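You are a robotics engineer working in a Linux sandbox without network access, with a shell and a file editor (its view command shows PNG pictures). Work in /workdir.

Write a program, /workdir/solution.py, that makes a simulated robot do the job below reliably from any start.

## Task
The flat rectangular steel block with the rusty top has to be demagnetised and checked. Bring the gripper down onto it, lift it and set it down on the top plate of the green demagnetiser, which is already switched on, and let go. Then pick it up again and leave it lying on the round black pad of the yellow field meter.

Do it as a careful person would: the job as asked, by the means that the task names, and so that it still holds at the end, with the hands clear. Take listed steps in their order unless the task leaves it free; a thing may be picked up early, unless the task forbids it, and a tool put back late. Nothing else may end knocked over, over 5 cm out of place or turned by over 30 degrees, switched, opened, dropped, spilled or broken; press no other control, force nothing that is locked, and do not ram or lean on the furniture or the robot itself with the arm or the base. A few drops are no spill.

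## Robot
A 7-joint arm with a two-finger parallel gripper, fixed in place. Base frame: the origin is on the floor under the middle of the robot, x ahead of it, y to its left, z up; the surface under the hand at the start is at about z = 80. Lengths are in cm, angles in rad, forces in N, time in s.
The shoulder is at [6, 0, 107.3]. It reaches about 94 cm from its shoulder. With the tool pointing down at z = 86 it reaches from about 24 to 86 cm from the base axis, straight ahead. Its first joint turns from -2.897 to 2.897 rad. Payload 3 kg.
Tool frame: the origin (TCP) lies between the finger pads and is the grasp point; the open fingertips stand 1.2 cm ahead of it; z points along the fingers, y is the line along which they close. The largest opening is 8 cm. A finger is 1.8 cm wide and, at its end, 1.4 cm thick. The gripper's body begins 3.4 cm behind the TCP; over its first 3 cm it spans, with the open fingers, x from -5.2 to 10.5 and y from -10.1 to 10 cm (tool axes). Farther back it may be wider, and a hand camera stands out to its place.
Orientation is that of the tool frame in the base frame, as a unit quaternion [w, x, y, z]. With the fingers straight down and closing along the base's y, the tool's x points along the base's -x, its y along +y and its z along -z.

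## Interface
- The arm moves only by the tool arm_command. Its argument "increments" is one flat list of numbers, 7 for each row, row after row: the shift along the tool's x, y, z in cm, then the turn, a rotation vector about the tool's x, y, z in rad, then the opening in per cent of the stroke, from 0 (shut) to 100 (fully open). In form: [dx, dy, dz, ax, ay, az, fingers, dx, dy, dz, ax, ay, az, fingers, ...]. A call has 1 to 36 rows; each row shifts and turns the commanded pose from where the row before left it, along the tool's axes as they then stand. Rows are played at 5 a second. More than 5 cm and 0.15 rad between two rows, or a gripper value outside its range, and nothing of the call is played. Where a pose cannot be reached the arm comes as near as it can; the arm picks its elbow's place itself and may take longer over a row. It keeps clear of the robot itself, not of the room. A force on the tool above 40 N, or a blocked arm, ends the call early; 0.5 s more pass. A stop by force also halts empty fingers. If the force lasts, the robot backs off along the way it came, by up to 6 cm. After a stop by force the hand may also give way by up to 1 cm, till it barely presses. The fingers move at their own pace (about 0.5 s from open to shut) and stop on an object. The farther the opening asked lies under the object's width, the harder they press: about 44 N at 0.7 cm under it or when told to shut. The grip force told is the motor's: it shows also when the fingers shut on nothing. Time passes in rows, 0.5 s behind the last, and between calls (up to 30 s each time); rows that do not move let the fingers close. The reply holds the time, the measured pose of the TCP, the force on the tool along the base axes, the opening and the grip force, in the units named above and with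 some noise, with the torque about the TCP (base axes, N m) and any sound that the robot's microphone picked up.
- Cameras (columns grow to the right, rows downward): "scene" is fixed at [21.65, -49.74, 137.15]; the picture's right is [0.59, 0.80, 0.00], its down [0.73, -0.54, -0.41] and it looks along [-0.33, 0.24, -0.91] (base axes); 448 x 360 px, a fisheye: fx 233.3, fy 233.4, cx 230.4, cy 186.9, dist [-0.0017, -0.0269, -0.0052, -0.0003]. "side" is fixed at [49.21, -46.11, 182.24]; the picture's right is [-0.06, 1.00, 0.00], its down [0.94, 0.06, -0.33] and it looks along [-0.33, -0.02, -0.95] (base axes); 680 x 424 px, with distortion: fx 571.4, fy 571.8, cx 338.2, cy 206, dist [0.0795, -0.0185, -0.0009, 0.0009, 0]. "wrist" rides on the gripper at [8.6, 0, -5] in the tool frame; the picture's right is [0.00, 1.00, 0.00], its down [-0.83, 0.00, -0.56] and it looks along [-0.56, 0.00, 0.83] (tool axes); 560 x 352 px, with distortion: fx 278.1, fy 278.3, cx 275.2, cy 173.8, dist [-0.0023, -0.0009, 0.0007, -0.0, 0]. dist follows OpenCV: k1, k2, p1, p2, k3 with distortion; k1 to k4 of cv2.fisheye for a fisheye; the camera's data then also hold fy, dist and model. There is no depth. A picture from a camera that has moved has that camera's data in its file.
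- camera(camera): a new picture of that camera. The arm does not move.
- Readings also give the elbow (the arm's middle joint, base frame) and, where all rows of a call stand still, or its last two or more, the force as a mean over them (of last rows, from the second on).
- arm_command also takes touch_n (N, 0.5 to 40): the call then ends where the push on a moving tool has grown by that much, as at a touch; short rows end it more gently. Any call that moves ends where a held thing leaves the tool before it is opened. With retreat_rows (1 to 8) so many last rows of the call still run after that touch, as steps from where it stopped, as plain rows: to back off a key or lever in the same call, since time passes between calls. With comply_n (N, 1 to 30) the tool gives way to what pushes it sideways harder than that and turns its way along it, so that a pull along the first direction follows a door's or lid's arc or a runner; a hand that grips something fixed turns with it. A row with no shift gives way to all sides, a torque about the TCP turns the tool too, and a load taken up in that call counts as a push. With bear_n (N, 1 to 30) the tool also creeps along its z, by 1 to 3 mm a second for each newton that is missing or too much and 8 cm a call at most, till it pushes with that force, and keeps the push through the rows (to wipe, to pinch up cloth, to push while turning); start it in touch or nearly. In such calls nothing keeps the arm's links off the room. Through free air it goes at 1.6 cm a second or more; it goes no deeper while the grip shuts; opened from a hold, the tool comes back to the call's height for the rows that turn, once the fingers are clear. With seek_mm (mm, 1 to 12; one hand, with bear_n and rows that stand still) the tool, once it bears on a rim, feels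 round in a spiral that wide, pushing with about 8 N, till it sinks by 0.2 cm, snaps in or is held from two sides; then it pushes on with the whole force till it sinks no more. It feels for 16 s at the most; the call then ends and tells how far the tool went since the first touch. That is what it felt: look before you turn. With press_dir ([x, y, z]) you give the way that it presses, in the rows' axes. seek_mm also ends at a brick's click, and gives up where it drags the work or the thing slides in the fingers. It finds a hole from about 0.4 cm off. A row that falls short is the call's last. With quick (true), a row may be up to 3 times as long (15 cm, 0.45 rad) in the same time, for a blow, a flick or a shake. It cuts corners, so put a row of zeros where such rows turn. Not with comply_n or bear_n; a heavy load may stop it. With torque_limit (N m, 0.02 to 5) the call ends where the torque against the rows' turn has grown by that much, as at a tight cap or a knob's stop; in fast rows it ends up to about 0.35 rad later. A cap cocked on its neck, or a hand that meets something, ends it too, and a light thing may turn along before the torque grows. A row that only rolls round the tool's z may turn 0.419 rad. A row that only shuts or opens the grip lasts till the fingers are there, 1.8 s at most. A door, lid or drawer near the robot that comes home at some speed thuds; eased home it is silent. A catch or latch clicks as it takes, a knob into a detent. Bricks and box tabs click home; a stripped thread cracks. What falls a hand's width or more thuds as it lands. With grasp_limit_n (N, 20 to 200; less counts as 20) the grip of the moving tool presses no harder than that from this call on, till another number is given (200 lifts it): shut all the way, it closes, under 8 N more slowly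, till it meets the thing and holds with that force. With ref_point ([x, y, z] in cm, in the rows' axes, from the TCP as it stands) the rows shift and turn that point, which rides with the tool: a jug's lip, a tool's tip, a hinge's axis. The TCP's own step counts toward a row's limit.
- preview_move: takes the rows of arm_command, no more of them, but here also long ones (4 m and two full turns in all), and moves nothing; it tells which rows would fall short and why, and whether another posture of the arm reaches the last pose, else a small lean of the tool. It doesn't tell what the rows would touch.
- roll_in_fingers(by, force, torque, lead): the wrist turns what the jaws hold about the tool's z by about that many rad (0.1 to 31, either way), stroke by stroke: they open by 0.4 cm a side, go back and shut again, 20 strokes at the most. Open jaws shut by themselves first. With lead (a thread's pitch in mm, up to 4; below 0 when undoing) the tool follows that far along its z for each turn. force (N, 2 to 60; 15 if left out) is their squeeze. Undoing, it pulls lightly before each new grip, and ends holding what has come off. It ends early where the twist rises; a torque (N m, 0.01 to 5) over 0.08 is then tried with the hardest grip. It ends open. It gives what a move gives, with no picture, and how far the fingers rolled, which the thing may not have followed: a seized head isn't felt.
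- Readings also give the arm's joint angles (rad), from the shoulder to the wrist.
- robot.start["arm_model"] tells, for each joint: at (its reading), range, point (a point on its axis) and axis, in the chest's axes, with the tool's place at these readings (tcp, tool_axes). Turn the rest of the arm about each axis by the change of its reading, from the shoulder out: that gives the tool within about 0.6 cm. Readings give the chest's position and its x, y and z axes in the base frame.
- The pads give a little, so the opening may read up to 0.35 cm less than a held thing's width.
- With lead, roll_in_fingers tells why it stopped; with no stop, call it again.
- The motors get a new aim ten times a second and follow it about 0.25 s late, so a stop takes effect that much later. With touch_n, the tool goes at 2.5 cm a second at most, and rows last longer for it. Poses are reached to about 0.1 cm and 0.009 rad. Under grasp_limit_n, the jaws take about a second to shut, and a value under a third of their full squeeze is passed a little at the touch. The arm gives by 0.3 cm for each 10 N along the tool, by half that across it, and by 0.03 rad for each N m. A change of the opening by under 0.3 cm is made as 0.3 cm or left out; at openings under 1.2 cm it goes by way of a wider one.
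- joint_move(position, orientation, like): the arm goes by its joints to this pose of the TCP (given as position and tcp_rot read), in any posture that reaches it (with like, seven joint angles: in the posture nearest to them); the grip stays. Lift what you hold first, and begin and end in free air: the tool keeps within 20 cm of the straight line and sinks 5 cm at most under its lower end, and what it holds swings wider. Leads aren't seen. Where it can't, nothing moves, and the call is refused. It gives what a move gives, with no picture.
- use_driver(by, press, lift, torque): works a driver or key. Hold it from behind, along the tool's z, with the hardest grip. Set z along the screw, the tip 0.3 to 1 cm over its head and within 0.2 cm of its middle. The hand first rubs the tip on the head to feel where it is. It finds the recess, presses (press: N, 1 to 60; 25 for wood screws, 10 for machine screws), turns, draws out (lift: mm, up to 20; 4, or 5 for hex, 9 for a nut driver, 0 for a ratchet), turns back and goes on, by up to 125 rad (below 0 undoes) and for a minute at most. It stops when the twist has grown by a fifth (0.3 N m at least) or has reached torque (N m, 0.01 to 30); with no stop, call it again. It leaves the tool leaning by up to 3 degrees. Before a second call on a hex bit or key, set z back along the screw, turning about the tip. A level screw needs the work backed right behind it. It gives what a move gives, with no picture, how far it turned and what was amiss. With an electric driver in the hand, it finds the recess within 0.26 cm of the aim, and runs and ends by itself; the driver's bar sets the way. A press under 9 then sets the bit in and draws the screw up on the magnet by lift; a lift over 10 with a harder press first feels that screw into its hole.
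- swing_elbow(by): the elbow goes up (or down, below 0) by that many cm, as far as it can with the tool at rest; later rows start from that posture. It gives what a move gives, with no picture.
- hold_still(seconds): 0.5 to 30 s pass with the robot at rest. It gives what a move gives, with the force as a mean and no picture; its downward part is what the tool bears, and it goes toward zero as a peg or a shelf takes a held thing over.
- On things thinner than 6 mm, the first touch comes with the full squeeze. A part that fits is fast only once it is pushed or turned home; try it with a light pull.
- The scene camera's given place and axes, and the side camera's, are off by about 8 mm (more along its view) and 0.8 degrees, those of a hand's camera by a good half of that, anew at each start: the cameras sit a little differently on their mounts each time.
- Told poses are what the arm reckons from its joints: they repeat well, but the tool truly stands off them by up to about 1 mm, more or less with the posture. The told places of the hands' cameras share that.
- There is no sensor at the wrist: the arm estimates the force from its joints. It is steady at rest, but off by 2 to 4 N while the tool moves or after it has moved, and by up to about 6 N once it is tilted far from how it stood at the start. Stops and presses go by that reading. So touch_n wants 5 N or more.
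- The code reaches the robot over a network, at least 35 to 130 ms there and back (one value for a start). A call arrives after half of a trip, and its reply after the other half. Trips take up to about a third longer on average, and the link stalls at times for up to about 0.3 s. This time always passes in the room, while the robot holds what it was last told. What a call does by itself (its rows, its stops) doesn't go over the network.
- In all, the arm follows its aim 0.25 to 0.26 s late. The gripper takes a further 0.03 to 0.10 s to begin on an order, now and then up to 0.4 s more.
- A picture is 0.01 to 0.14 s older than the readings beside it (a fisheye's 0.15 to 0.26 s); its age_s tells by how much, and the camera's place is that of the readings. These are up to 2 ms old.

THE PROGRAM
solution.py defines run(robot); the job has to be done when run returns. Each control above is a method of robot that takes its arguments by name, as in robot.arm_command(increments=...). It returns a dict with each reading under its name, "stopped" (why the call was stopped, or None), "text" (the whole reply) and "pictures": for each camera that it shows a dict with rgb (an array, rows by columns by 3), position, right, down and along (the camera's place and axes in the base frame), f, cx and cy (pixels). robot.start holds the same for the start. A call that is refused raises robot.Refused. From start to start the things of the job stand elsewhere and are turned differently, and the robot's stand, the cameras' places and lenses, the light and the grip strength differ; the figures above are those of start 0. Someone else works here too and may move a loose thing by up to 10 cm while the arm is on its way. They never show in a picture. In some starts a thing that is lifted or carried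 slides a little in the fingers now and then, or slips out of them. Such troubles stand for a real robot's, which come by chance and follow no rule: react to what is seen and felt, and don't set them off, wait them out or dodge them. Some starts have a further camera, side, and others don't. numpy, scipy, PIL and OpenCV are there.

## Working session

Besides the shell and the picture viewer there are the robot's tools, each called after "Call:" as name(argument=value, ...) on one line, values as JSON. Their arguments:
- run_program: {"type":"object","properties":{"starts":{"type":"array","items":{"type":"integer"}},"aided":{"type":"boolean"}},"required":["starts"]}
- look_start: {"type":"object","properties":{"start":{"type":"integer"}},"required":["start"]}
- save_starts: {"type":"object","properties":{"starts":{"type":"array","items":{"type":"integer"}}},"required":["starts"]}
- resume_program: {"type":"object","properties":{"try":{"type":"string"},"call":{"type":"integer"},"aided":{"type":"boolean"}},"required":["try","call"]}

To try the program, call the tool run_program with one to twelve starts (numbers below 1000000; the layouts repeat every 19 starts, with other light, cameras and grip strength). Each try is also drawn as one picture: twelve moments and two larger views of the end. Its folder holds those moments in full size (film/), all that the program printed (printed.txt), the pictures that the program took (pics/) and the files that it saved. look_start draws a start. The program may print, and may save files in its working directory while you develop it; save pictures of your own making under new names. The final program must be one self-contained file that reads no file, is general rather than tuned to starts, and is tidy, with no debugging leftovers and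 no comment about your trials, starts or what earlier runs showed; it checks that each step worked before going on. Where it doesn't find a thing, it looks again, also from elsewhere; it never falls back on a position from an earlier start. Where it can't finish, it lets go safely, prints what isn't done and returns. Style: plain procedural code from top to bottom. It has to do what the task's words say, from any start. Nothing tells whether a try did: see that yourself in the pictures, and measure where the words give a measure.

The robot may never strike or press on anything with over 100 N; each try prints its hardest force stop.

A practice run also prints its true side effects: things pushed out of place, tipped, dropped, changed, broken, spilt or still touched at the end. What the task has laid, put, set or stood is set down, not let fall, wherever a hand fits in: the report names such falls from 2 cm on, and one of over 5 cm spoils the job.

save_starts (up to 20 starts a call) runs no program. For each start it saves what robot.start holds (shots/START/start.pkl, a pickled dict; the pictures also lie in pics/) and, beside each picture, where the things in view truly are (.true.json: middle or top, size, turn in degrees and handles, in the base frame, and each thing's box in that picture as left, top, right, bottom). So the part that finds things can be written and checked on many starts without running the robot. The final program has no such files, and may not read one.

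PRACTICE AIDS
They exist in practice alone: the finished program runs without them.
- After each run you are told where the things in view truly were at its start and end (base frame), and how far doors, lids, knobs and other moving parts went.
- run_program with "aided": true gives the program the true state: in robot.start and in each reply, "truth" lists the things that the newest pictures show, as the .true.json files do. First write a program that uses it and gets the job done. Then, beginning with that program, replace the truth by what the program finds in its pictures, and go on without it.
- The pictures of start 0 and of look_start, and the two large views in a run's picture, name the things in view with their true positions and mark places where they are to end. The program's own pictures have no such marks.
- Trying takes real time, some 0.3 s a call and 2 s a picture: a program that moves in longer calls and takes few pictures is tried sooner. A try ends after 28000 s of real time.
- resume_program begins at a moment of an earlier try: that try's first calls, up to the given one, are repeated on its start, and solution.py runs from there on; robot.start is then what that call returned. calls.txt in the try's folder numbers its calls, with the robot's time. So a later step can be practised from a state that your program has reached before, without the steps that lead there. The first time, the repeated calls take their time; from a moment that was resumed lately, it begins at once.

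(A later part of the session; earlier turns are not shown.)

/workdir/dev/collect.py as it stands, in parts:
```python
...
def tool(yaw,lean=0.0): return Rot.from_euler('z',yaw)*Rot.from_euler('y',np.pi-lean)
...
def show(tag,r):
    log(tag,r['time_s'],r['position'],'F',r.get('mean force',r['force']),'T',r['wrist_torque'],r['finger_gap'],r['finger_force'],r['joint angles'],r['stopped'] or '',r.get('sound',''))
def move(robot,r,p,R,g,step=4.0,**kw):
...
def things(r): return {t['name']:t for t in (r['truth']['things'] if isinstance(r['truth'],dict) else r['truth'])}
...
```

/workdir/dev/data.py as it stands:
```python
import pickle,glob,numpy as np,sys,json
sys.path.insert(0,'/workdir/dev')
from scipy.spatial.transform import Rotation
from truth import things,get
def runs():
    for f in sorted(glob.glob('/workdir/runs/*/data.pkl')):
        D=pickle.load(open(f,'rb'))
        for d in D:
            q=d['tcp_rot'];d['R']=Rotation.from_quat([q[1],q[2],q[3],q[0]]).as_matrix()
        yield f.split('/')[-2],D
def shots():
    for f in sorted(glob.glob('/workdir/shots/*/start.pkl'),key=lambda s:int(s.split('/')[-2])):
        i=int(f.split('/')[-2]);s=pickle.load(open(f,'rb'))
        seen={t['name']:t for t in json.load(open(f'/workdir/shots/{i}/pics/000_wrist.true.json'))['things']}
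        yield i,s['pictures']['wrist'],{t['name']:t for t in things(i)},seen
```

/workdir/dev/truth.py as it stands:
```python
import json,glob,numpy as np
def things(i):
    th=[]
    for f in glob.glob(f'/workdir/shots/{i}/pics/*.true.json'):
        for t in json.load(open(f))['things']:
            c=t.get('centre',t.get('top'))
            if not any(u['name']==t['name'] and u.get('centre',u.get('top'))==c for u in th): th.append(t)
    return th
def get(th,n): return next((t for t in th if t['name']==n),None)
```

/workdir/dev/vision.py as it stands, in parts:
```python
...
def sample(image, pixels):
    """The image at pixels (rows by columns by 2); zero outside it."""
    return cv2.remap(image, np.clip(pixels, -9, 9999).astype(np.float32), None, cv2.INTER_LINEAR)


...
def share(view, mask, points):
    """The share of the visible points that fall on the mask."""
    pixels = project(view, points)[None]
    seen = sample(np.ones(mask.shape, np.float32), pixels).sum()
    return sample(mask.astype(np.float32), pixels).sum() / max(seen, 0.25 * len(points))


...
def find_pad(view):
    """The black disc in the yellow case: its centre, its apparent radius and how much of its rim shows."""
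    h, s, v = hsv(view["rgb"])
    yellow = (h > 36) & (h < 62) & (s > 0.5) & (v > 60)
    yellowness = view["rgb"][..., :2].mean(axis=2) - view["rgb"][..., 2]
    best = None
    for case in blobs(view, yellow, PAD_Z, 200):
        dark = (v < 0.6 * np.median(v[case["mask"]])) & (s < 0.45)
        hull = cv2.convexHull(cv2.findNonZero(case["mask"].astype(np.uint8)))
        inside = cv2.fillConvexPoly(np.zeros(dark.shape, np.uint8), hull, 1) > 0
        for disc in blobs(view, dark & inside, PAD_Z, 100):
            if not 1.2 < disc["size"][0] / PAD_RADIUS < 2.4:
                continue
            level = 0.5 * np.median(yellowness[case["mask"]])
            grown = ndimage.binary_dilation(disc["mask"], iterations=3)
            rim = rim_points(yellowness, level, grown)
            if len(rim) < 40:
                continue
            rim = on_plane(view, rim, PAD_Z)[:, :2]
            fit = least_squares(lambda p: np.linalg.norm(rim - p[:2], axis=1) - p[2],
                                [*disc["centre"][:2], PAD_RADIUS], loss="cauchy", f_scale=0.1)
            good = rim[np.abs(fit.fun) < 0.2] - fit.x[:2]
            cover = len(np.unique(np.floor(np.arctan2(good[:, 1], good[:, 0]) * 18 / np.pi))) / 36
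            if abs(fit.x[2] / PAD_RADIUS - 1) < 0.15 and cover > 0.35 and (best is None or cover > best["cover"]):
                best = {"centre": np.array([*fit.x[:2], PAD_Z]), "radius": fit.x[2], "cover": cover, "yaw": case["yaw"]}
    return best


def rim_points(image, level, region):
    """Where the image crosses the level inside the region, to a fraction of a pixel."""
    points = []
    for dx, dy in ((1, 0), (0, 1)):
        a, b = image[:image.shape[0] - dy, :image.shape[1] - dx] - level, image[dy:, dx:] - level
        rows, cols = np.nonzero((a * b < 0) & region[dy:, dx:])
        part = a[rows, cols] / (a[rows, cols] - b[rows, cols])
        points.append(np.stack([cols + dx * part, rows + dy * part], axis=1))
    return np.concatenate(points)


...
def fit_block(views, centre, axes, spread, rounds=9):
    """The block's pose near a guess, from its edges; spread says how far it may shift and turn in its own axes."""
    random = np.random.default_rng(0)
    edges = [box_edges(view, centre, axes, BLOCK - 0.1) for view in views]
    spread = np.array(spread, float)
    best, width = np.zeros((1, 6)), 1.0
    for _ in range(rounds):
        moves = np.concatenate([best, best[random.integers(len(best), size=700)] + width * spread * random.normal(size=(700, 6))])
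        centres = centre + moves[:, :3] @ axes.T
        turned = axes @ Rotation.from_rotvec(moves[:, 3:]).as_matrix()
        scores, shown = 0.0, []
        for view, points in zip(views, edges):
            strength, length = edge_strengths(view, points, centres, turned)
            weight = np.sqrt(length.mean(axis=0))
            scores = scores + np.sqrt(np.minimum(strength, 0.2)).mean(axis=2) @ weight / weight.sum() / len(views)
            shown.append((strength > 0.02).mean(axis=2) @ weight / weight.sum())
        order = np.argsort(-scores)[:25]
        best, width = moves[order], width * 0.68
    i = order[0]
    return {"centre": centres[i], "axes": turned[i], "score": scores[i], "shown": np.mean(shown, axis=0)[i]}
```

View /workdir/dev/a.png

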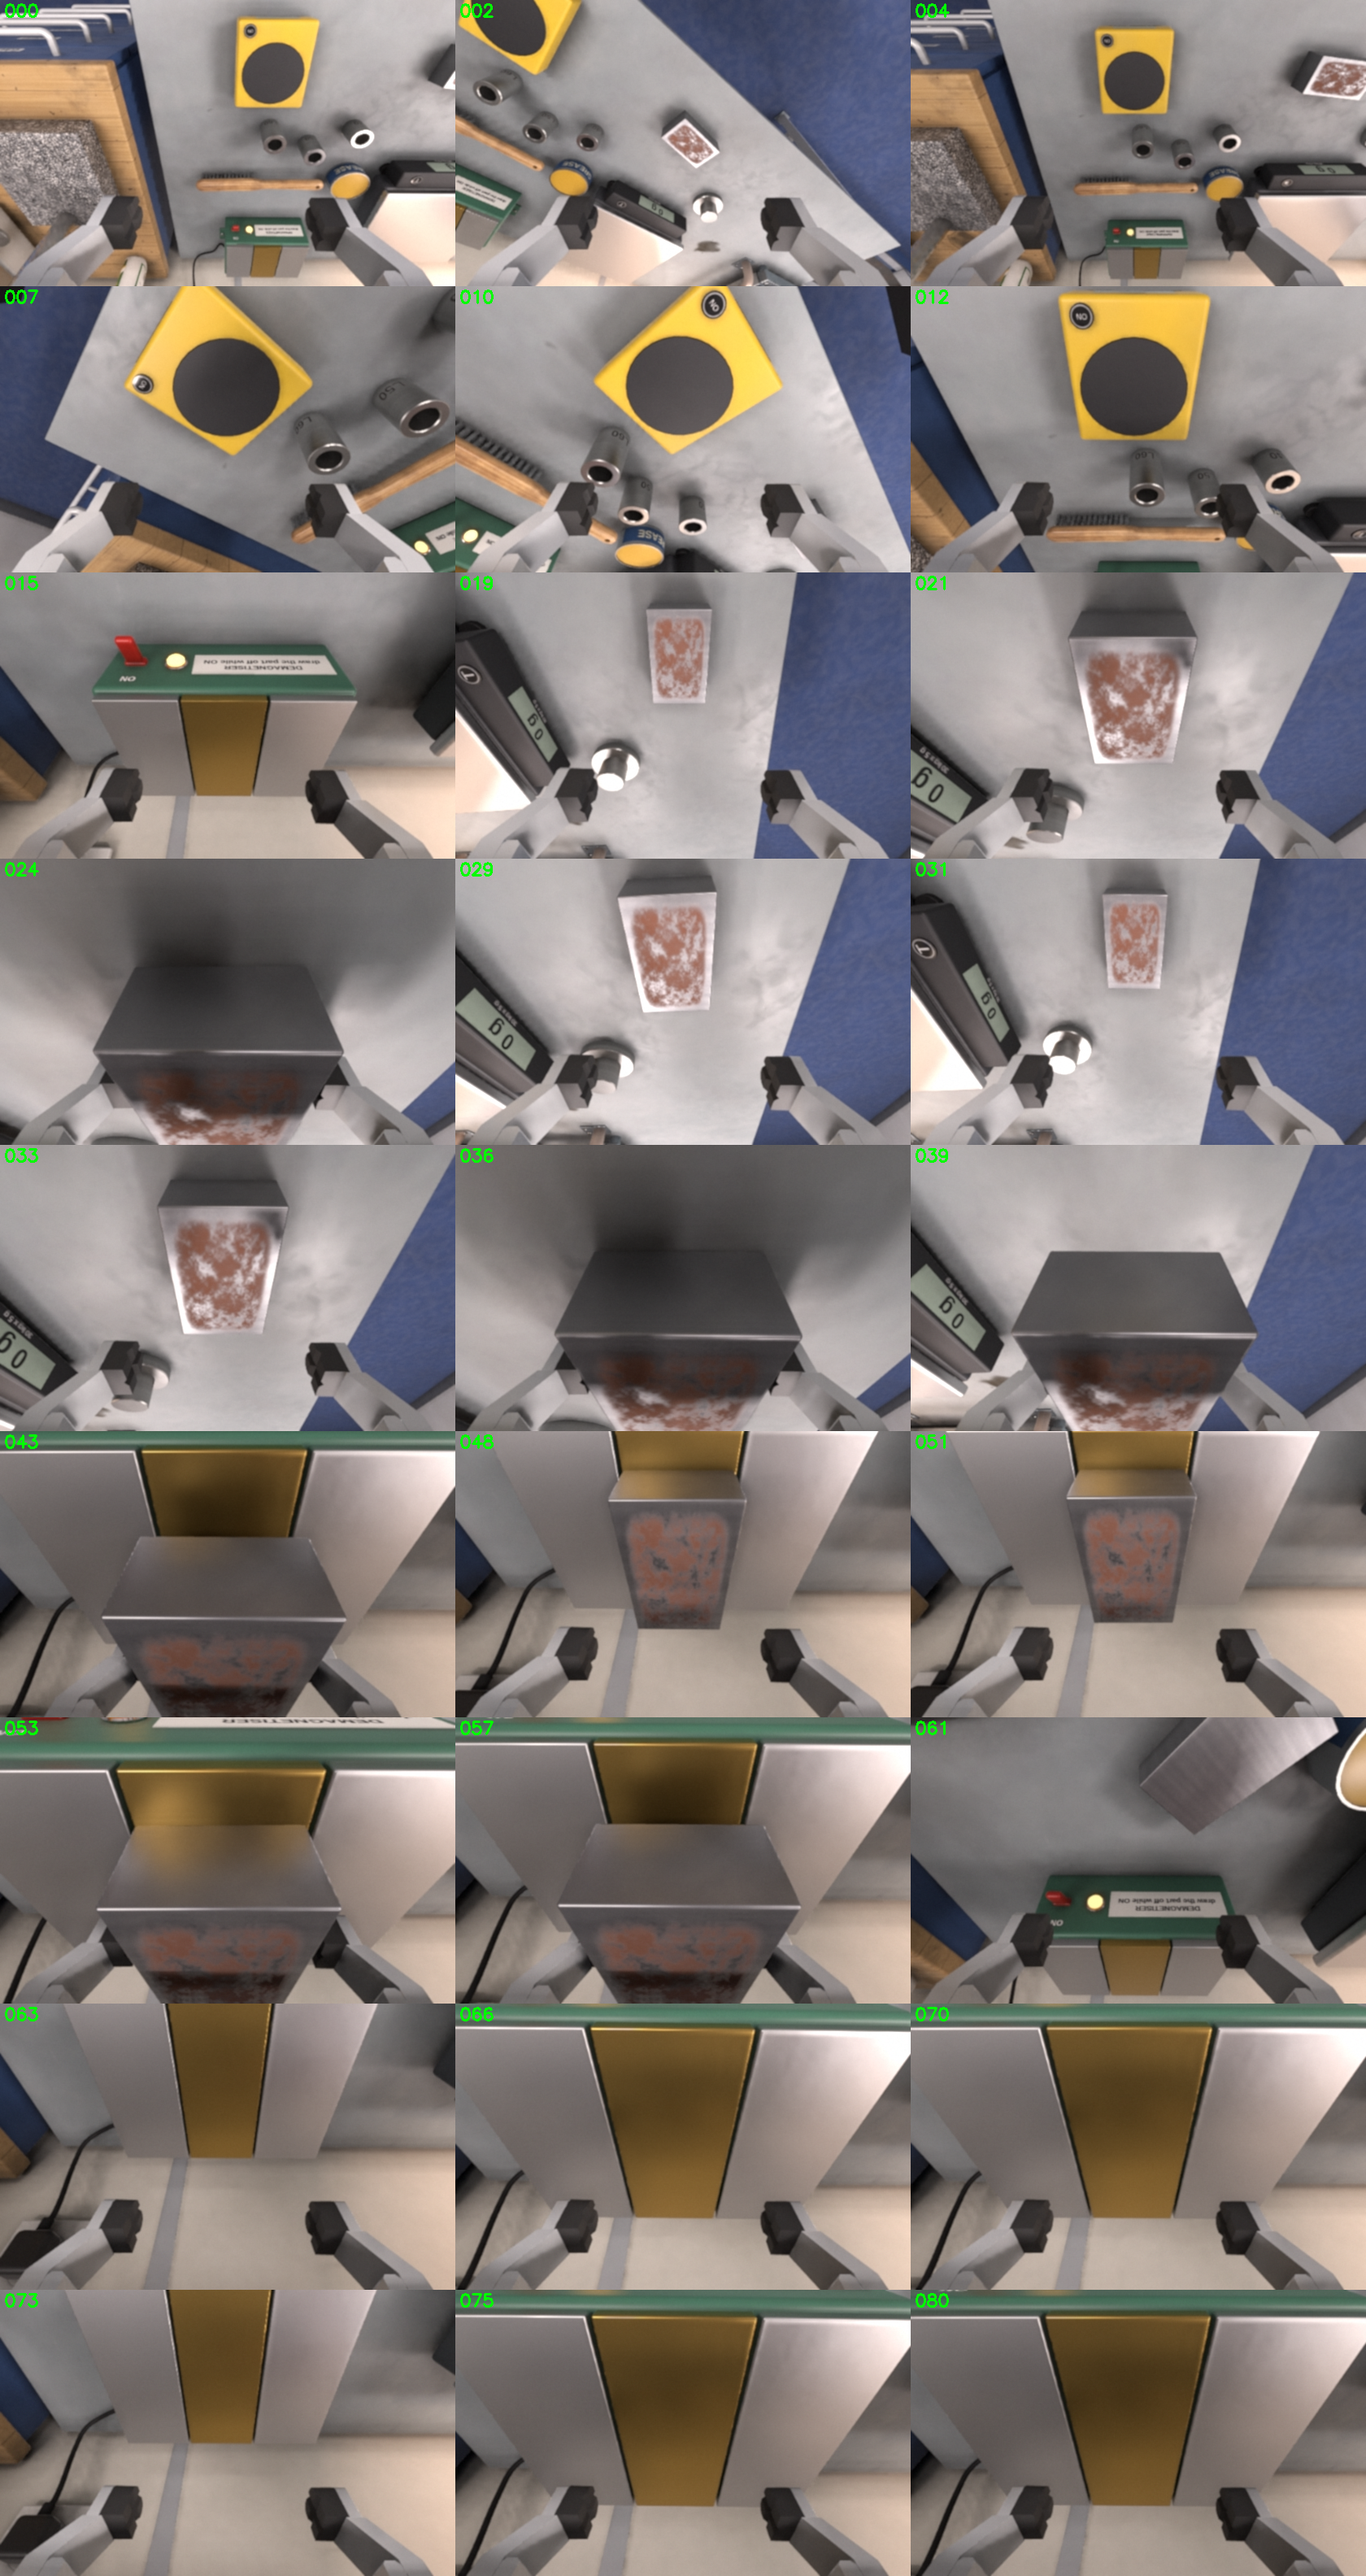

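```bash
cd /workdir/dev && python3 - <<'E'
from data import *
np.set_printoptions(precision=1,suppress=True,linewidth=170)
for t in things(12): print({k:v for k,v in t.items() if k!='box'})
for i,pic,T,seen in shots():
    if i>18: break
    s=pickle.load(open(f'/workdir/shots/{i}/start.pkl','rb'))
    b=T['flat steel block'];y=np.radians(b['yaw']);c=np.array(b['centre']);az=np.arctan2(c[1],c[0]-6);y=az+(y-az+np.pi/2)%np.pi-np.pi/2
    A=np.array([[np.cos(y),np.sin(y)],[-np.sin(y),np.cos(y)]])
    near=[]
    for t in things(i):
        p=np.array(t.get('centre',t.get('top')))
        if t is not b and t['name']!=b['name'] and np.linalg.norm(p[:2]-c[:2])<(22 if 'scale' not in t['name'] else 32): near.append('%s%s'%(t['name'][:12],A@(p[:2]-c[:2])))
    print(i,np.array(s['position']),'plate r %.1f'%np.hypot(*T['demagnetiser plate']['top'][:2]),c[:2],'%.0f'%np.degrees(y),near)
E
```

```text
{'name': 'flat steel block', 'centre': [41.1, 32.5, 81.7], 'size': [10.0, 6.0, 3.5], 'yaw': -97.0, 'tilt': 0, 'foot_top_z': [80.0, 83.5]}
{'name': 'demagnetiser plate', 'top': [87.5, 3.0, 88.5], 'size': [18.0, 13.6], 'yaw': -90.0}
{'name': 'field meter pad', 'top': [41.5, 0.0, 84.2], 'size': [9.0, 9.0], 'yaw': -90.0}
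{'name': 'gauge zero button', 'centre': [53.1, -35.2, 109.3], 'handles': [[52.6, -35.2, 109.3]], 'moves': 'slides', 'axis': [1.0, 0.0, 0.0], 'now': -0.0, 'shut_open': [0.0, 0.4]}
{'name': 'gauge on button', 'centre': [53.1, -38.8, 109.3], 'handles': [[52.6, -38.8, 109.3]], 'moves': 'slides', 'axis': [1.0, 0.0, 0.0], 'now': -0.0, 'shut_open': [0.0, 0.4]}
{'name': 'gauge lever', 'centre': [51.0, -42.4, 115.7], 'handles': [[48.2, -42.9, 117.6]], 'moves': 'turns', 'axis': [0.0, -1.0, 0.0], 'pivot': [56.5, -41.1, 112.0], 'now': 0.0, 'shut_open': [0.0, 70.0]}
{'name': 'gauge probe', 'centre': [56.5, -37.0, 105.5], 'moves': 'slides', 'axis': [0.0, 0.0, -1.0], 'now': 0.0, 'shut_open': [0.0, 10.5]}
{'name': 'height gauge', 'centre': [59.0, -37.0, 104.7], 'size': [17.0, 22.0, 37.5], 'yaw': -90.0, 'tilt': 0, 'foot_top_z': [86.0, 123.5]}
{'name': 'field meter on key', 'centre': [35.4, -3.8, 84.1], 'handles': [[35.4, -3.8, 84.2]], 'moves': 'slides', 'axis': [0.0, 0.0, -1.0], 'now': -0.0, 'shut_open': [0.0, 0.2]}
{'name': 'field meter', 'centre': [40.5, 0.0, 82.1], 'size': [11.0, 13.1, 4.2], 'yaw': -90.0, 'tilt': 0, 'foot_top_z': [80.0, 84.2]}
{'name': 'cleaner power switch', 'centre': [66.7, -56.4, 89.8], 'handles': [[65.7, -56.4, 89.4]], 'moves': 'turns', 'axis': [0.0, 1.0, 0.0], 'pivot': [67.8, -56.4, 90.2], 'now': -22.0, 'shut_open': [-22.0, 22.0]}
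{'name': 'steel bush', 'centre': [53.0, 1.5, 83.0], 'size': [4.0, 4.0, 6.0], 'yaw': -84.0, 'tilt': 0, 'foot_top_z': [80.0, 86.0]}
0 [  4.3 -55.  111.6] plate r 82.5 [ 38.6 -44.5] -100 ['steel bush[ 14.3 -12. ]', 'tare key[20.7  2.6]']
1 [ 35.7  13.6 107.6] plate r 82.5 [34.1 32.8] 65 ['flanged stub[15.3 -6.2]']
2 [ 43.2 -21.4 115.1] plate r 77.8 [53.6 18.4] -29 ['steel bush[ 13.9 -13.9]']
3 [ 52.6  -2.4 108. ] plate r 87.5 [48.8 50.7] -18 []
4 [ 53.5 -15.5 112.8] plate r 87.8 [49.5  7.9] -9 ['steel bush[13.2 -6.5]', 'tare key[19.8  8. ]']
5 [ 50.8  -4.2 117.2] plate r 77.5 [28.6 32.6] 71 []
6 [ 37.5  41.6 107.4] plate r 82.5 [38.9 15. ] -55 ['field meter [ 15.1 -13.4]', 'tare key[ 1.5 20.9]', 'steel bush[7.3 6.1]', 'grease tin[12.9 17.5]']
7 [ 43.9 -10.1 111.5] plate r 77.8 [39.2 14.2] 25 ['steel bush[ 11.2 -12.6]']
8 [ 43.7  19.4 110.8] plate r 87.8 [51.1 33. ] 2 ['tare key[18.9 -9.8]', 'flanged stub[10.7  8.7]']
9 [ 33.4 -18.6 114.4] plate r 82.8 [36.9 38.3] 69 []
10 [ 45.9 -12.7 110.6] plate r 82.5 [46.6 51.6] -9 []
11 [ 44.5   4.6 111.1] plate r 87.5 [43.1 27.2] 90 ['field meter [-16.1  -6.9]', 'field meter [-19.9  -0.8]', 'field meter[-16.1  -5.9]', 'steel bush[  1.4 -18.4]']
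12 [ 47.  -27.  116.6] plate r 87.6 [41.1 32.5] 83 []
13 [ 16.2  36.5 117.4] plate r 87.7 [27.5 43.6] 122 []
14 [ 54.3   4.5 116.8] plate r 82.5 [39.3 40.5] 131 []
15 [ 19.4  34.9 110.7] plate r 82.5 [29.3 53.7] 52 []
16 [ 42.9 -13.9 116.6] plate r 77.8 [33.6 52.5] 92 []
17 [ 40.5   2.6 113. ] plate r 87.6 [43.  55.5] 83 []
18 [ 21.3  44.1 109.5] plate r 82.5 [32.8 51.8] 18 []
```

```bash
mkdir -p /workdir/src && cd /workdir/src && cat > prog.py <<'E'
"""Set the rusty steel block on the demagnetiser, let go, then lay it on the field meter's pad.

Everything is found with the wrist camera. Lengths are in cm, angles in rad, forces in N.
"""
import cv2
import numpy as np
from scipy import ndimage
from scipy.optimize import least_squares
from scipy.spatial.transform import Rotation

UP = np.array([0.0, 0.0, 1.0])
SHOULDER = np.array([6.0, 0.0, 0.0])  # the foot of the first joint's axis
BENCH_Z = 80.0
BLOCK = np.array([10.0, 6.0, 3.5])
PLATE_Z = BENCH_Z + 8.5
STRIP = np.array([13.8, 6.0])  # the brown strip across the demagnetiser's plate
PAD_Z = BENCH_Z + 4.2
PAD_RADIUS = 4.64
CARRY_Z = PLATE_Z + 5.0
TRAVEL_Z = PLATE_Z + 8.0  # above what stands on the bench, with the wrist under any shelf
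GRIP_ABOVE = 0.3  # the block hangs steadier with its middle a little under the pads
OPEN, SHUT = 100.0, 0.0
TRIES = 8


# Geometry

def heading(yaw):
    return np.array([np.cos(yaw), np.sin(yaw), 0.0])


def wrap(angle, period=2 * np.pi):
    return (angle + period / 2) % period - period / 2


def azimuth(point):
    return np.arctan2(point[1] - SHOULDER[1], point[0] - SHOULDER[0])


def gap_between(a, b):
    """The level distance between two points."""
    return np.linalg.norm((a - b)[:2])


def at_height(point, z):
    return np.array([point[0], point[1], z])


def level_axes(yaw):
    return Rotation.from_euler("z", yaw).as_matrix()


def tool_axes(yaw, lean):
    """Fingers down and closing across the heading, their tips leaning along it."""
    return Rotation.from_euler("ZY", [yaw, np.pi - lean]).as_matrix()


def lean_to_reach(*points):
    return np.clip(0.03 * (max(gap_between(point, SHOULDER) for point in points) - 76.5), 0.0, 0.2)


# Pictures

def make_view(picture, shift):
    """A picture freed of distortion and colour cast, with its camera moved by shift."""
    lens = np.array([[picture["f"], 0, picture["cx"]], [0, picture.get("fy", picture["f"]), picture["cy"]], [0, 0, 1]])
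    rgb = cv2.undistort(np.ascontiguousarray(picture["rgb"]), lens, np.array(picture.get("dist", np.zeros(5)), float))
    rgb = cv2.GaussianBlur(rgb.astype(np.float32), (0, 0), 0.8) + 1
    top = rgb.max(axis=2)
    grey = (rgb.min(axis=2) > 0.75 * top) & (top > 50) & (top < 245)
    if grey.sum() > 1000:
        rgb /= np.median(rgb[grey] / rgb[grey].mean(axis=1, keepdims=True), axis=0)
    tone = np.log(rgb + 20)
    return {"rgb": rgb,
            "slopes": [cv2.Sobel(tone, cv2.CV_32F, dx, 1 - dx) / 8 for dx in (1, 0)],
            "matrix": lens @ np.array([picture["right"], picture["down"], picture["along"]], float),
            "eye": np.array(picture["position"], float) + shift}


def project(view, points):
    rays = (points - view["eye"]) @ view["matrix"].T
    return rays[..., :2] / np.maximum(rays[..., 2:], 1e-3)


def on_plane(view, pixels, z):
    rays = np.concatenate([pixels, np.ones(pixels.shape[:-1] + (1,))], axis=-1) @ np.linalg.inv(view["matrix"]).T
    return view["eye"] + rays * (z - view["eye"][2]) / np.minimum(rays[..., 2:], -1e-3)


def sample(image, pixels):
    """The image at pixels (rows by columns by 2); zero outside it."""
    return cv2.remap(image, np.clip(pixels, -9, 9999).astype(np.float32), None, cv2.INTER_LINEAR)


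def hsv(rgb):
    """Hue in degrees from -60 to 300, saturation and brightness."""
    hue, saturation, value = cv2.split(cv2.cvtColor(rgb, cv2.COLOR_RGB2HSV))
    return (hue + 60) % 360 - 60, saturation, value


def rectangle(points, z):
    """The smallest rectangle round points of a level plane; its yaw is that of the long side."""
    (x, y), (a, b), turn = cv2.minAreaRect(points[:, :2].astype(np.float32))
    return {"centre": np.array([x, y, z]), "size": np.array([max(a, b), min(a, b)]),
            "yaw": np.radians(turn if a >= b else turn + 90)}


def blobs(view, mask, z, least):
    """The mask's connected parts of at least so many pixels, measured as if they lay at height z."""
    count, labels, stats, _ = cv2.connectedComponentsWithStats(mask.astype(np.uint8))
    found = []
    for i in range(1, count):
        if stats[i, cv2.CC_STAT_AREA] >= least:
            part = labels == i
            pixels = np.argwhere(part)[:, ::-1].astype(float)
            found.append({"mask": part, **rectangle(on_plane(view, pixels, z), z)})
    return found


def share(view, mask, points):
    """The share of the visible points that fall on the mask."""
    pixels = project(view, points)[None]
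    seen = sample(np.ones(mask.shape, np.float32), pixels).sum()
    return sample(mask.astype(np.float32), pixels).sum() / max(seen, 0.25 * len(points))


def crossings(image, level, region):
    """Where the image crosses the level inside the region, to a fraction of a pixel."""
    points = []
    for dx, dy in ((1, 0), (0, 1)):
        a, b = image[:image.shape[0] - dy, :image.shape[1] - dx] - level, image[dy:, dx:] - level
        rows, cols = np.nonzero((a * b < 0) & region[dy:, dx:])
        part = a[rows, cols] / (a[rows, cols] - b[rows, cols])
        points.append(np.stack([cols + dx * part, rows + dy * part], axis=1))
    return np.concatenate(points)


# Finding the things

def find_pad(view):
    """The black disc in the yellow case: its centre, its apparent radius and how much of its rim shows."""
    hue, saturation, value = hsv(view["rgb"])
    yellow = (hue > 36) & (hue < 62) & (saturation > 0.5) & (value > 60)
    yellowness = view["rgb"][..., :2].mean(axis=2) - view["rgb"][..., 2]
    found = []
    for case in blobs(view, yellow, PAD_Z, 200):
        dark = (value < 0.6 * np.median(value[case["mask"]])) & (saturation < 0.45)
        hull = cv2.convexHull(cv2.findNonZero(case["mask"].astype(np.uint8)))
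        inside = cv2.fillConvexPoly(np.zeros(dark.shape, np.uint8), hull, 1) > 0
        for disc in blobs(view, dark & inside, PAD_Z, 100):
            border = ndimage.binary_dilation(disc["mask"], iterations=3)
            rim = crossings(yellowness, 0.5 * np.median(yellowness[case["mask"]]), border)
            if len(rim) < 40 or not 1.2 < disc["size"][0] / PAD_RADIUS < 2.4:
                continue
            rim = on_plane(view, rim, PAD_Z)[:, :2]
            fit = least_squares(lambda p: np.linalg.norm(rim - p[:2], axis=1) - p[2],
                                [*disc["centre"][:2], PAD_RADIUS], loss="cauchy", f_scale=0.1)
            spokes = rim[np.abs(fit.fun) < 0.2] - fit.x[:2]
            cover = len(np.unique(np.floor(np.arctan2(spokes[:, 1], spokes[:, 0]) * 18 / np.pi))) / 36
            if abs(fit.x[2] / PAD_RADIUS - 1) < 0.15 and cover > 0.35:
                found.append({"centre": at_height(fit.x, PAD_Z), "radius": fit.x[2], "cover": cover})
    return max(found, key=lambda pad: pad["cover"], default=None)


def brown_mask(view):
    hue, saturation, value = hsv(view["rgb"])
    return ndimage.binary_opening((hue > 25) & (hue < 60) & (saturation > 0.5) & (value > 25), iterations=2)


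def find_plate(view):
    """The plate, told by the brown strip between steel flanks over a green front; its yaw points away from the robot."""
    hue, saturation, _ = hsv(view["rgb"])
    green = (hue > 120) & (hue < 185) & (saturation > 0.25)
    steps = np.linspace(-1, 1, 20)[:, None]
    for strip in blobs(view, brown_mask(view), PLATE_Z - 0.2, 100):
        if np.any(np.abs(strip["size"] / STRIP - 1) > 0.25):
            continue
        centre = at_height(strip["centre"], PLATE_Z)
        yaw = azimuth(centre) + wrap(strip["yaw"] - azimuth(centre), np.pi)
        out, across = heading(yaw), heading(yaw + np.pi / 2)
        flanks = np.concatenate([centre + 5 * steps * out + side * across for side in (-5.5, 5.5)])
        front = np.concatenate([centre - 7.6 * out + 8 * steps * across - drop * UP for drop in (0.5, 1.5, 6)])
        if share(view, saturation < 0.3, flanks) > 0.6 and share(view, green, front) > 0.25:
            return {"centre": centre, "yaw": yaw}
    return None


def plate_in_place(view, plate):
    """Whether the near end of the strip, all that shows past the held block, is where it was."""
    brown = brown_mask(view)
    out, across = heading(plate["yaw"]), heading(plate["yaw"] + np.pi / 2)
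    line = plate["centre"] + np.linspace(-2.2, 2.2, 20)[:, None] * across
    return share(view, brown, line - 5.3 * out) > 0.7 and share(view, brown, line - 8.8 * out) < 0.3


def rust_patches(view, z):
    """The patches of rust, of about the size of the block's, in the picture laid onto the level plane at z."""
    span = np.arange(-70, 70, 0.25)
    points = np.stack(np.broadcast_arrays(view["eye"][0] + span, view["eye"][1] + span[:, None], z), axis=-1)
    hue, saturation, value = hsv(sample(view["rgb"], project(view, points)))
    rust = (hue > -5) & (hue < 21) & (saturation > 0.14) & (saturation < 0.55) & (value > 30)
    joined = cv2.morphologyEx(rust.astype(np.uint8), cv2.MORPH_CLOSE, cv2.getStructuringElement(cv2.MORPH_ELLIPSE, (7, 7)))
    joined = cv2.morphologyEx(joined, cv2.MORPH_OPEN, np.ones((3, 3), np.uint8))
    _, labels, stats, _ = cv2.connectedComponentsWithStats(joined)
    patches = []
    for i in np.nonzero((stats[:, cv2.CC_STAT_AREA] > 150) & (stats[:, cv2.CC_STAT_AREA] < 900))[0]:
        part = labels == i
        patch = rectangle(points[part], z)
        if np.all(patch["size"] < BLOCK[:2]) and np.median(hue[part & rust]) < 18:
            patches.append(patch)
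    return patches


def visible_edges(view, centre, axes, count=12):
    """Points along those edges of the block that face the camera, in its own axes (edges by count by 3)."""
    eye, half = (view["eye"] - centre) @ axes, BLOCK / 2 - 0.05
    edges = []
    for along, a, b in ((0, 1, 2), (1, 2, 0), (2, 0, 1)):
        for side_a, side_b in ((-1, -1), (-1, 1), (1, -1), (1, 1)):
            if side_a * eye[a] > half[a] + 0.5 or side_b * eye[b] > half[b] + 0.5:
                points = np.zeros((count, 3))
                points[:, along] = np.linspace(-0.9, 0.9, count) * half[along]
                points[:, a], points[:, b] = side_a * half[a], side_b * half[b]
                edges.append(points)
    return np.array(edges)


def edge_scores(view, edges, centres, axes):
    """For each of many poses, how clearly the edges show, and what share of them shows at all."""
    shape = (len(centres), len(edges), 2, edges.shape[1] // 2)
    pixels = project(view, centres[:, None] + edges.reshape(-1, 3) @ axes.transpose(0, 2, 1))
    slope_x, slope_y = (sample(slope, pixels).reshape(*shape, 3).mean(axis=3) for slope in view["slopes"])
    pixels = pixels.reshape(*shape, 2)
    line = pixels[:, :, -1, -1] - pixels[:, :, 0, 0]
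    length = np.linalg.norm(line, axis=-1) + 1e-6
    line = (line / length[..., None])[:, :, None, None]
    strength = np.linalg.norm(slope_x * line[..., 1] - slope_y * line[..., 0], axis=-1)
    weight = np.sqrt(length.mean(axis=0))
    weight /= weight.sum()
    return np.sqrt(np.minimum(strength, 0.2)).mean(axis=2) @ weight, (strength > 0.02).mean(axis=2) @ weight


def fit_block(view, centre, axes, spread):
    """The block's pose near a guess, from its edges; spread says how far it may shift and turn in its own axes."""
    random = np.random.default_rng(0)
    edges = visible_edges(view, centre, axes)
    best = np.zeros((1, 6))
    for width in 0.68 ** np.arange(9):
        moves = best[random.integers(len(best), size=700)] + width * np.array(spread) * random.normal(size=(700, 6))
        moves = np.concatenate([best, moves])
        centres = centre + moves[:, :3] @ axes.T
        turned = axes @ Rotation.from_rotvec(moves[:, 3:]).as_matrix()
        scores, shown = edge_scores(view, edges, centres, turned)
        order = np.argsort(-scores)[:25]
        best = moves[order]
    i = order[0]
    return {"centre": centres[i], "axes": turned[i], "yaw": np.arctan2(turned[i][1, 0], turned[i][0, 0]),
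            "score": scores[i], "shown": shown[i]}


def find_block(view):
    """The block lying rust up, on the bench or on anything up to the plate's height."""
    found = []
    for top in np.linspace(BENCH_Z, PLATE_Z, 7) + BLOCK[2]:
        for patch in rust_patches(view, top):
            block = fit_block(view, patch["centre"] - BLOCK[2] / 2 * UP, level_axes(patch["yaw"]), [0.6, 0.35, 0, 0, 0, 0.06])
            if block["shown"] > 0.6 and gap_between(block["centre"], SHOULDER) < 90:
                found.append(block)
    return max(found, key=lambda block: block["score"], default=None)


# Moving the arm

def position(arm):
    return np.array(arm["now"]["position"], float)


def orientation(arm):
    w, x, y, z = arm["now"]["tcp_rot"]
    return Rotation.from_quat([x, y, z, w]).as_matrix()


def attitude(arm):
    """The tool's yaw and lean."""
    axes = orientation(arm)
    return np.arctan2(-axes[0, 1], axes[1, 1]), np.arctan2(-axes[2, 0], -axes[2, 2])


def polar(point, yaw, lean):
    """A pose as radius, azimuth, height, roll and lean, the roll being within the wrist's range."""
    roll = wrap(yaw - azimuth(point) - np.pi / 4) + np.pi / 4
    return np.array([gap_between(point, SHOULDER), azimuth(point), point[2], roll, lean])


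def play(arm, rows, **options):
    for first in range(0, len(rows), 36):
        increments = [float(number) for row in rows[first:first + 36] for number in row]
        arm["now"] = arm["robot"].arm_command(increments=increments, **options)
        if arm["now"]["stopped"]:
            return


def move(arm, target, yaw, lean, step=3.5, **options):
    """Go smoothly to a pose along an arc round the shoulder; tells whether the tool got there."""
    point, axes = position(arm), orientation(arm)
    begin = polar(point, *attitude(arm))
    change = polar(target, yaw, lean) - begin
    length = np.linalg.norm(change[:3] * [1, begin[0] + max(change[0], 0), 1])
    turn = np.hypot(change[1] + change[3], change[4])
    ramp = (np.arange(np.ceil(max(length / step, turn / 0.13)) + 3) + 0.5) / 3
    speeds = np.minimum(np.minimum(ramp, ramp[::-1]), 1)
    rows = []
    for part in np.cumsum(speeds) / speeds.sum():
        radius, bearing, z, roll, tilt = begin + part * change
        next_point, next_axes = SHOULDER + radius * heading(bearing) + z * UP, tool_axes(bearing + roll, tilt)
        rows.append([*(next_point - point) @ axes, *Rotation.from_matrix(axes.T @ next_axes).as_rotvec(), arm["fingers"]])
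        point, axes = next_point, next_axes
    play(arm, rows, **options)
    return np.linalg.norm(position(arm) - target) < 0.7


def shift(arm, target, **options):
    """Go to a point without turning the tool."""
    return move(arm, target, *attitude(arm), **options)


def travel(arm, target, yaw, lean):
    """Take the empty hand to a pose: straight to the travelling height, across at it, then straight on to the pose."""
    if min(position(arm)[2], target[2]) < TRAVEL_Z + 5:
        if abs(position(arm)[2] - TRAVEL_Z) > 1.5:
            shift(arm, at_height(position(arm), TRAVEL_Z))
        if abs(target[2] - TRAVEL_Z) > 1.5:
            move(arm, at_height(target, TRAVEL_Z), yaw, lean)
    return move(arm, target, yaw, lean)


def set_fingers(arm, *openings):
    arm["fingers"] = openings[-1]
    play(arm, [[0] * 6 + [opening] for opening in openings])


def holding(arm):
    """Whether something is between the shut fingers; a slack grip is shut again first."""
    if arm["fingers"] == SHUT and arm["now"]["finger_force"] < 10:
        set_fingers(arm, SHUT, SHUT, SHUT)
    return arm["fingers"] == SHUT and arm["now"]["finger_gap"] > 1


def release(arm):
    """Ease the grip, then open it."""
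    opening = arm["now"]["finger_gap"] / 8 * OPEN
    set_fingers(arm, *np.clip([opening - 1, opening + 5, OPEN], SHUT, OPEN))


def rise(arm):
    shift(arm, at_height(position(arm), TRAVEL_Z), step=2.5)


def look(arm):
    picture = arm["robot"].camera(camera="wrist")["pictures"]["wrist"]
    return make_view(picture, orientation(arm) @ arm["mount"])


# Looking for the things

def search(arm, finder, name, near):
    """Look over the bench from two rings round the robot, beginning in the direction of the point near."""
    for radius, z, lean in ((32, 112, 0.03), (27, 119, 0.15)):
        for bearing in azimuth(near) + 0.5 * np.array([0, 1, -1, 2, -2, 3, -3]):
            if abs(bearing) < 2.6:
                travel(arm, SHOULDER + radius * heading(bearing) + z * UP, bearing, lean)
                found = finder(look(arm))
                if found:
                    return found
    raise RuntimeError(f"the {name} was not found")


def survey_pad(arm):
    """Find the pad, and from three views of it with the hand turned, how far the camera sits off its told place."""
    for _ in range(TRIES):
        centre = search(arm, find_pad, "field meter's pad", position(arm))["centre"]
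        terms, sightings = [], []
        for turn in (0.0, -0.9, 0.9):
            travel(arm, at_height(centre, TRAVEL_Z), azimuth(centre) + turn, 0.0)
            view = look(arm)
            pad = find_pad(view)
            if not pad or pad["cover"] < 0.7:
                break
            centre = pad["centre"]
            sightings.append(view["eye"] + (centre - view["eye"]) * PAD_RADIUS / pad["radius"] - PAD_Z * UP)
            terms.append(np.hstack([np.eye(3)[:, :2], -orientation(arm)]))
        else:
            terms, sightings = np.vstack(terms), np.concatenate(sightings)
            unknowns = np.linalg.lstsq(terms, sightings, rcond=None)[0]
            if np.abs(terms @ unknowns - sightings).max() < 0.15:
                arm["mount"] = arm["mount"] + unknowns[2:]
                return {"centre": at_height(unknowns, PAD_Z)}
    raise RuntimeError("the views of the field meter's pad do not agree")


def survey_plate(arm, near):
    """Find the plate and measure it from close by."""
    for _ in range(TRIES):
        rough = search(arm, find_plate, "demagnetiser", near)
        for back in (9.0, 13.0):
            travel(arm, at_height(rough["centre"] - back * heading(rough["yaw"]), TRAVEL_Z), rough["yaw"], 0.16)
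            plate = find_plate(look(arm))
            if plate:
                return plate
    raise RuntimeError("the demagnetiser's plate could not be measured")


def spot_block(arm, near):
    """Look for the block from where the hand is, then from above the point near, then from all round."""
    block = find_block(look(arm))
    for back in (6.0, 16.0):
        if not block and gap_between(near, SHOULDER) - back > 28:
            stand = at_height(near - back * heading(azimuth(near)), TRAVEL_Z)
            travel(arm, stand, azimuth(near), lean_to_reach(stand))
            block = find_block(look(arm))
    return block or search(arm, find_block, "block", near)


def hover_over_block(arm, goal):
    """Bring the open fingers over the block, following it until two looks in a row agree; gives it and the tool's attitude."""
    block = spot_block(arm, arm["block"])
    for _ in range(TRIES):
        centre = arm["block"] = block["centre"]
        roll = wrap(block["yaw"] - azimuth(centre), np.pi)
        if gap_between(centre, arm["hindered"]) < 1 and roll < 0.35:
            roll += np.pi
        yaw, lean = azimuth(centre) + roll, lean_to_reach(centre, goal["centre"])
        hover = centre - 7 * tool_axes(yaw, lean)[:, 2]
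        if gap_between(position(arm), hover) > 3 or abs(wrap(attitude(arm)[0] - yaw)) > 0.3:
            travel(arm, at_height(hover, max(hover[2], TRAVEL_Z)), yaw, lean)
        else:
            move(arm, hover, yaw, lean)
        seen = spot_block(arm, centre)
        if (np.linalg.norm(position(arm) - hover) < 0.7 and np.linalg.norm(seen["centre"] - centre) < 0.5
                and abs(wrap(seen["yaw"] - yaw, np.pi)) < 0.06):
            return seen, yaw + wrap(seen["yaw"] - yaw, np.pi), lean
        block = seen
    raise RuntimeError("the hand could not be brought over the block")


def block_in_hand(arm):
    """The held block's pose as the camera sees it."""
    return fit_block(look(arm), position(arm) - GRIP_ABOVE * UP, level_axes(attitude(arm)[0]), [0.6, 0.1, 0.5, 0, 0.12, 0.01])


# Handling the block

def pick_up(arm, goal):
    """Grip the block across its middle and lift it; tells whether it hangs in the fingers."""
    block, yaw, lean = hover_over_block(arm, goal)
    grip = block["centre"] + GRIP_ABOVE * UP
    move(arm, grip, yaw, lean, step=0.7, touch_n=8)
    if position(arm)[2] > grip[2] + 1.4:
        arm["hindered"] = block["centre"] if gap_between(block["centre"], arm["hindered"]) > 1 else SHOULDER
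        rise(arm)
        return False
    for _ in range(3):
        set_fingers(arm, SHUT, SHUT, SHUT)
        held = block_in_hand(arm)
        off_middle = (held["centre"] - position(arm)) @ heading(yaw)
        if abs(arm["now"]["finger_gap"] - BLOCK[1]) > 0.5 or held["shown"] < 0.3:
            break
        if abs(off_middle) < 0.6:
            arm["taken_from"] = (position(arm), yaw, lean)
            return carry(arm, at_height(position(arm), max(CARRY_Z, position(arm)[2] + 2.5)), yaw, step=1.5)
        release(arm)
        shift(arm, position(arm) + off_middle * heading(yaw), step=0.5, touch_n=8)
    release(arm)
    rise(arm)
    return False


def carry(arm, target, yaw, step=2.5):
    """Take the block to a point; tells whether it got there. If not, the hand ends open and clear."""
    arrived = move(arm, target, yaw, arm["taken_from"][2], step)
    if arrived and holding(arm):
        return True
    let_go(arm)
    return False


def lower(arm, z):
    """Lower the block until what lies at height z bears it; tells whether that was felt, with the block still held."""
    shift(arm, at_height(position(arm), z + 1.2), step=0.25, touch_n=10)
    return bool(arm["now"]["stopped"]) and holding(arm) and position(arm)[2] < z + BLOCK[2] + 1.2


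def let_go(arm):
    """Put the block back where it was taken from, or note where it was lost, and leave the hand open and clear."""
    if holding(arm) and arm["taken_from"]:
        point, yaw, lean = arm["taken_from"]
        for target, turn in ((at_height(position(arm), CARRY_Z), attitude(arm)[0]), (at_height(point, CARRY_Z), yaw), (point + 2 * UP, yaw)):
            if holding(arm):
                move(arm, target, turn, lean, step=2.5)
        if holding(arm):
            lower(arm, BENCH_Z)
    arm["block"] = position(arm)
    release(arm)
    rise(arm)


def carry_to_plate(arm, plate):
    """Bring the block over the plate from its front, and see that the plate is still there."""
    front = at_height(plate["centre"] - 20 * heading(plate["yaw"]), CARRY_Z)
    if gap_between(position(arm), plate["centre"]) > 20 and not carry(arm, front, plate["yaw"]):
        return False
    if not carry(arm, above(arm, plate), plate["yaw"]):
        return False
    if plate_in_place(look(arm), plate):
        return True
    let_go(arm)
    plate.update(survey_plate(arm, plate["centre"]))
    return False


def carry_to_pad(arm, plate, pad):
    """Draw the block off the plate and bring it over the pad, which is looked at again on the way.

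    The block comes to lie across the meter, well away from the key in its corner.
    """
    front = at_height(plate["centre"] - 20 * heading(plate["yaw"]), CARRY_Z)
    if gap_between(position(arm), plate["centre"]) < 20 and not carry(arm, front, plate["yaw"]):
        return False
    yaw = plate["yaw"] + np.pi / 2
    for ahead in (4.0, 4.0, 10.0, -2.0):
        if not carry(arm, at_height(pad["centre"] + ahead * heading(yaw), CARRY_Z), yaw):
            return False
        seen = find_pad(look(arm))
        if seen:
            moved = gap_between(seen["centre"], pad["centre"])
            pad.update(seen)
            if moved < 0.5:
                return carry(arm, above(arm, pad), yaw)
    let_go(arm)
    pad.update(survey_pad(arm))
    return False


def above(arm, goal):
    """The place for the tool that has the block, however it has slid in the fingers, just over the goal's middle."""
    held = block_in_hand(arm)
    if held["shown"] < 0.3:
        return goal["centre"] + 5.5 * UP
    depth = np.abs(held["axes"][2]) @ BLOCK / 2
    return goal["centre"] + position(arm) - held["centre"] + (depth + 2.5) * UP


def set_down(arm, goal, leeway):
    """Set the block down, let go, and see whether it lies on the goal."""
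    if not lower(arm, goal["centre"][2]):
        let_go(arm)
        return False
    release(arm)
    rise(arm)
    arm["block"] = spot_block(arm, goal["centre"])["centre"]
    underside = arm["block"][2] - BLOCK[2] / 2
    return gap_between(arm["block"], goal["centre"]) < leeway and abs(underside - goal["centre"][2]) < 1


# The job

def do_job(arm, steps):
    pad = survey_pad(arm)
    plate = survey_plate(arm, pad["centre"])
    arm["block"] = search(arm, find_block, "block", pad["centre"])["centre"]

    for _ in range(TRIES):
        if pick_up(arm, plate) and carry_to_plate(arm, plate) and set_down(arm, plate, 2.5):
            break
    else:
        raise RuntimeError("every try at the demagnetiser failed")
    print("Done:", steps.pop(0))

    for _ in range(TRIES):
        if pick_up(arm, pad) and carry_to_pad(arm, plate, pad) and set_down(arm, pad, 1.5):
            break
    else:
        raise RuntimeError("every try at the field meter failed")
    print("Done:", steps.pop(0))
    shift(arm, position(arm) + 8 * UP)


def run(robot):
    arm = {"robot": robot, "now": robot.start, "fingers": OPEN,
           "mount": np.zeros(3),  # how far the wrist camera sits off its told place, in the tool's axes
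           "block": None,  # where the block was last known to be
           "taken_from": None,  # the tool's point, yaw and lean at the last grip
           "hindered": SHOULDER}  # where the hand could not get down to the block
    steps = ["set the block on the demagnetiser and let go", "leave the block on the field meter's pad"]
    try:
        do_job(arm, steps)
    except (RuntimeError, robot.Refused) as trouble:
        if arm["fingers"] == SHUT:
            let_go(arm)
        print(f"Stopped: {trouble}. Not done: {'; '.join(steps) or 'withdraw the hand'}.")
E
cd /workdir/dev && cat > t_all.py <<'E'
from data import *
sys.path.insert(0,'/workdir/src')
from prog import *
import collections,time
np.set_printoptions(precision=2,suppress=True,linewidth=170)
CAL=pickle.load(open('cal.pkl','rb'));E=collections.defaultdict(list)
def add(tag,f,b,t0):
    y=np.radians(b['yaw']);c=np.array(b['centre'])+[0,0,.05]
    e=f['centre']-c;ey=wrap(f['yaw']-y,np.pi)
    E[tag].append([e@heading(y),e@heading(y+np.pi/2),e[2],np.degrees(ey),np.degrees(np.arccos(min(1,f['axes'][2,2]))),f['score'],f['shown'],time.time()-t0])
    return e
for name,D in runs():
    for d in D:
        v=make_view(d['pic'],d['R']@CAL[name]);t0=time.time();b=d['truth'].get('flat steel block')
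        if d['tag'] in('hover','placed','high','ring','lost','cal','plate'):
            f=find_block(v)
            if b is None:
                if f: print('FALSE',name,d['tag'],f)
                continue
            if not f:
                print('miss',name,d['tag'],project(v,np.array(b['centre'])));continue
            e=add(d['tag'],f,b,t0)
            if np.abs(e).max()>0.6: print('off',name,d['tag'],e,f['shown'])
        elif d['tag'] in('held','heldpad','heldlow') and b:
            R=d['R'];y=np.arctan2(-R[0,1],R[1,1])
            f=fit_block(v,np.array(d['position'])-[0,0,.3],level_axes(y),[0.6, 0.1, 0.5, 0, 0.12, 0.01]);e=add('held',f,b,t0)
            if np.abs(e).max()>0.4: print('off',name,d['tag'],e,f['shown'])
        if d['tag']=='plate':
            pl=find_plate(v);print(name,'plate',pl['centre']-d['truth']['demagnetiser plate']['top'],end=' ')
        if d['tag']=='heldlow' and d['position'][2]>92:
            print(name,[plate_in_place(v,dict(centre=pl['centre']+s,yaw=pl['yaw'])) for s in (0,3*heading(pl['yaw']),-3*heading(pl['yaw']),3*heading(pl['yaw']+1.57))])
for i,pic,T,seen in shots():
    t0=time.time();f=find_block(make_view(pic,0))
    if f: add('start',f,T['flat steel block'],t0)
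for k,e in E.items(): print(k,len(e),'min',np.min(e,0),'\n      med',np.median(e,0),'\n      max',np.max(e,0))
E
python3 t_all.py
```

```text
miss 005_start19 cal [1069.9  -838.87]
miss 005_start19 cal [434.41 307.12]
miss 005_start19 cal [703.12 120.27]
miss 005_start19 plate [11125940.62 -7695708.92]Traceback (most recent call last):
  File "/workdir/dev/t_all.py", line 31, in <module>
    print(name,[plate_in_place(v,dict(centre=pl['centre']+s,yaw=pl['yaw'])) for s in (0,3*heading(pl['yaw']),-3*heading(pl['yaw']),3*heading(pl['yaw']+1.57))])
                                                                                                  ^^
NameError: name 'pl' is not defined
```

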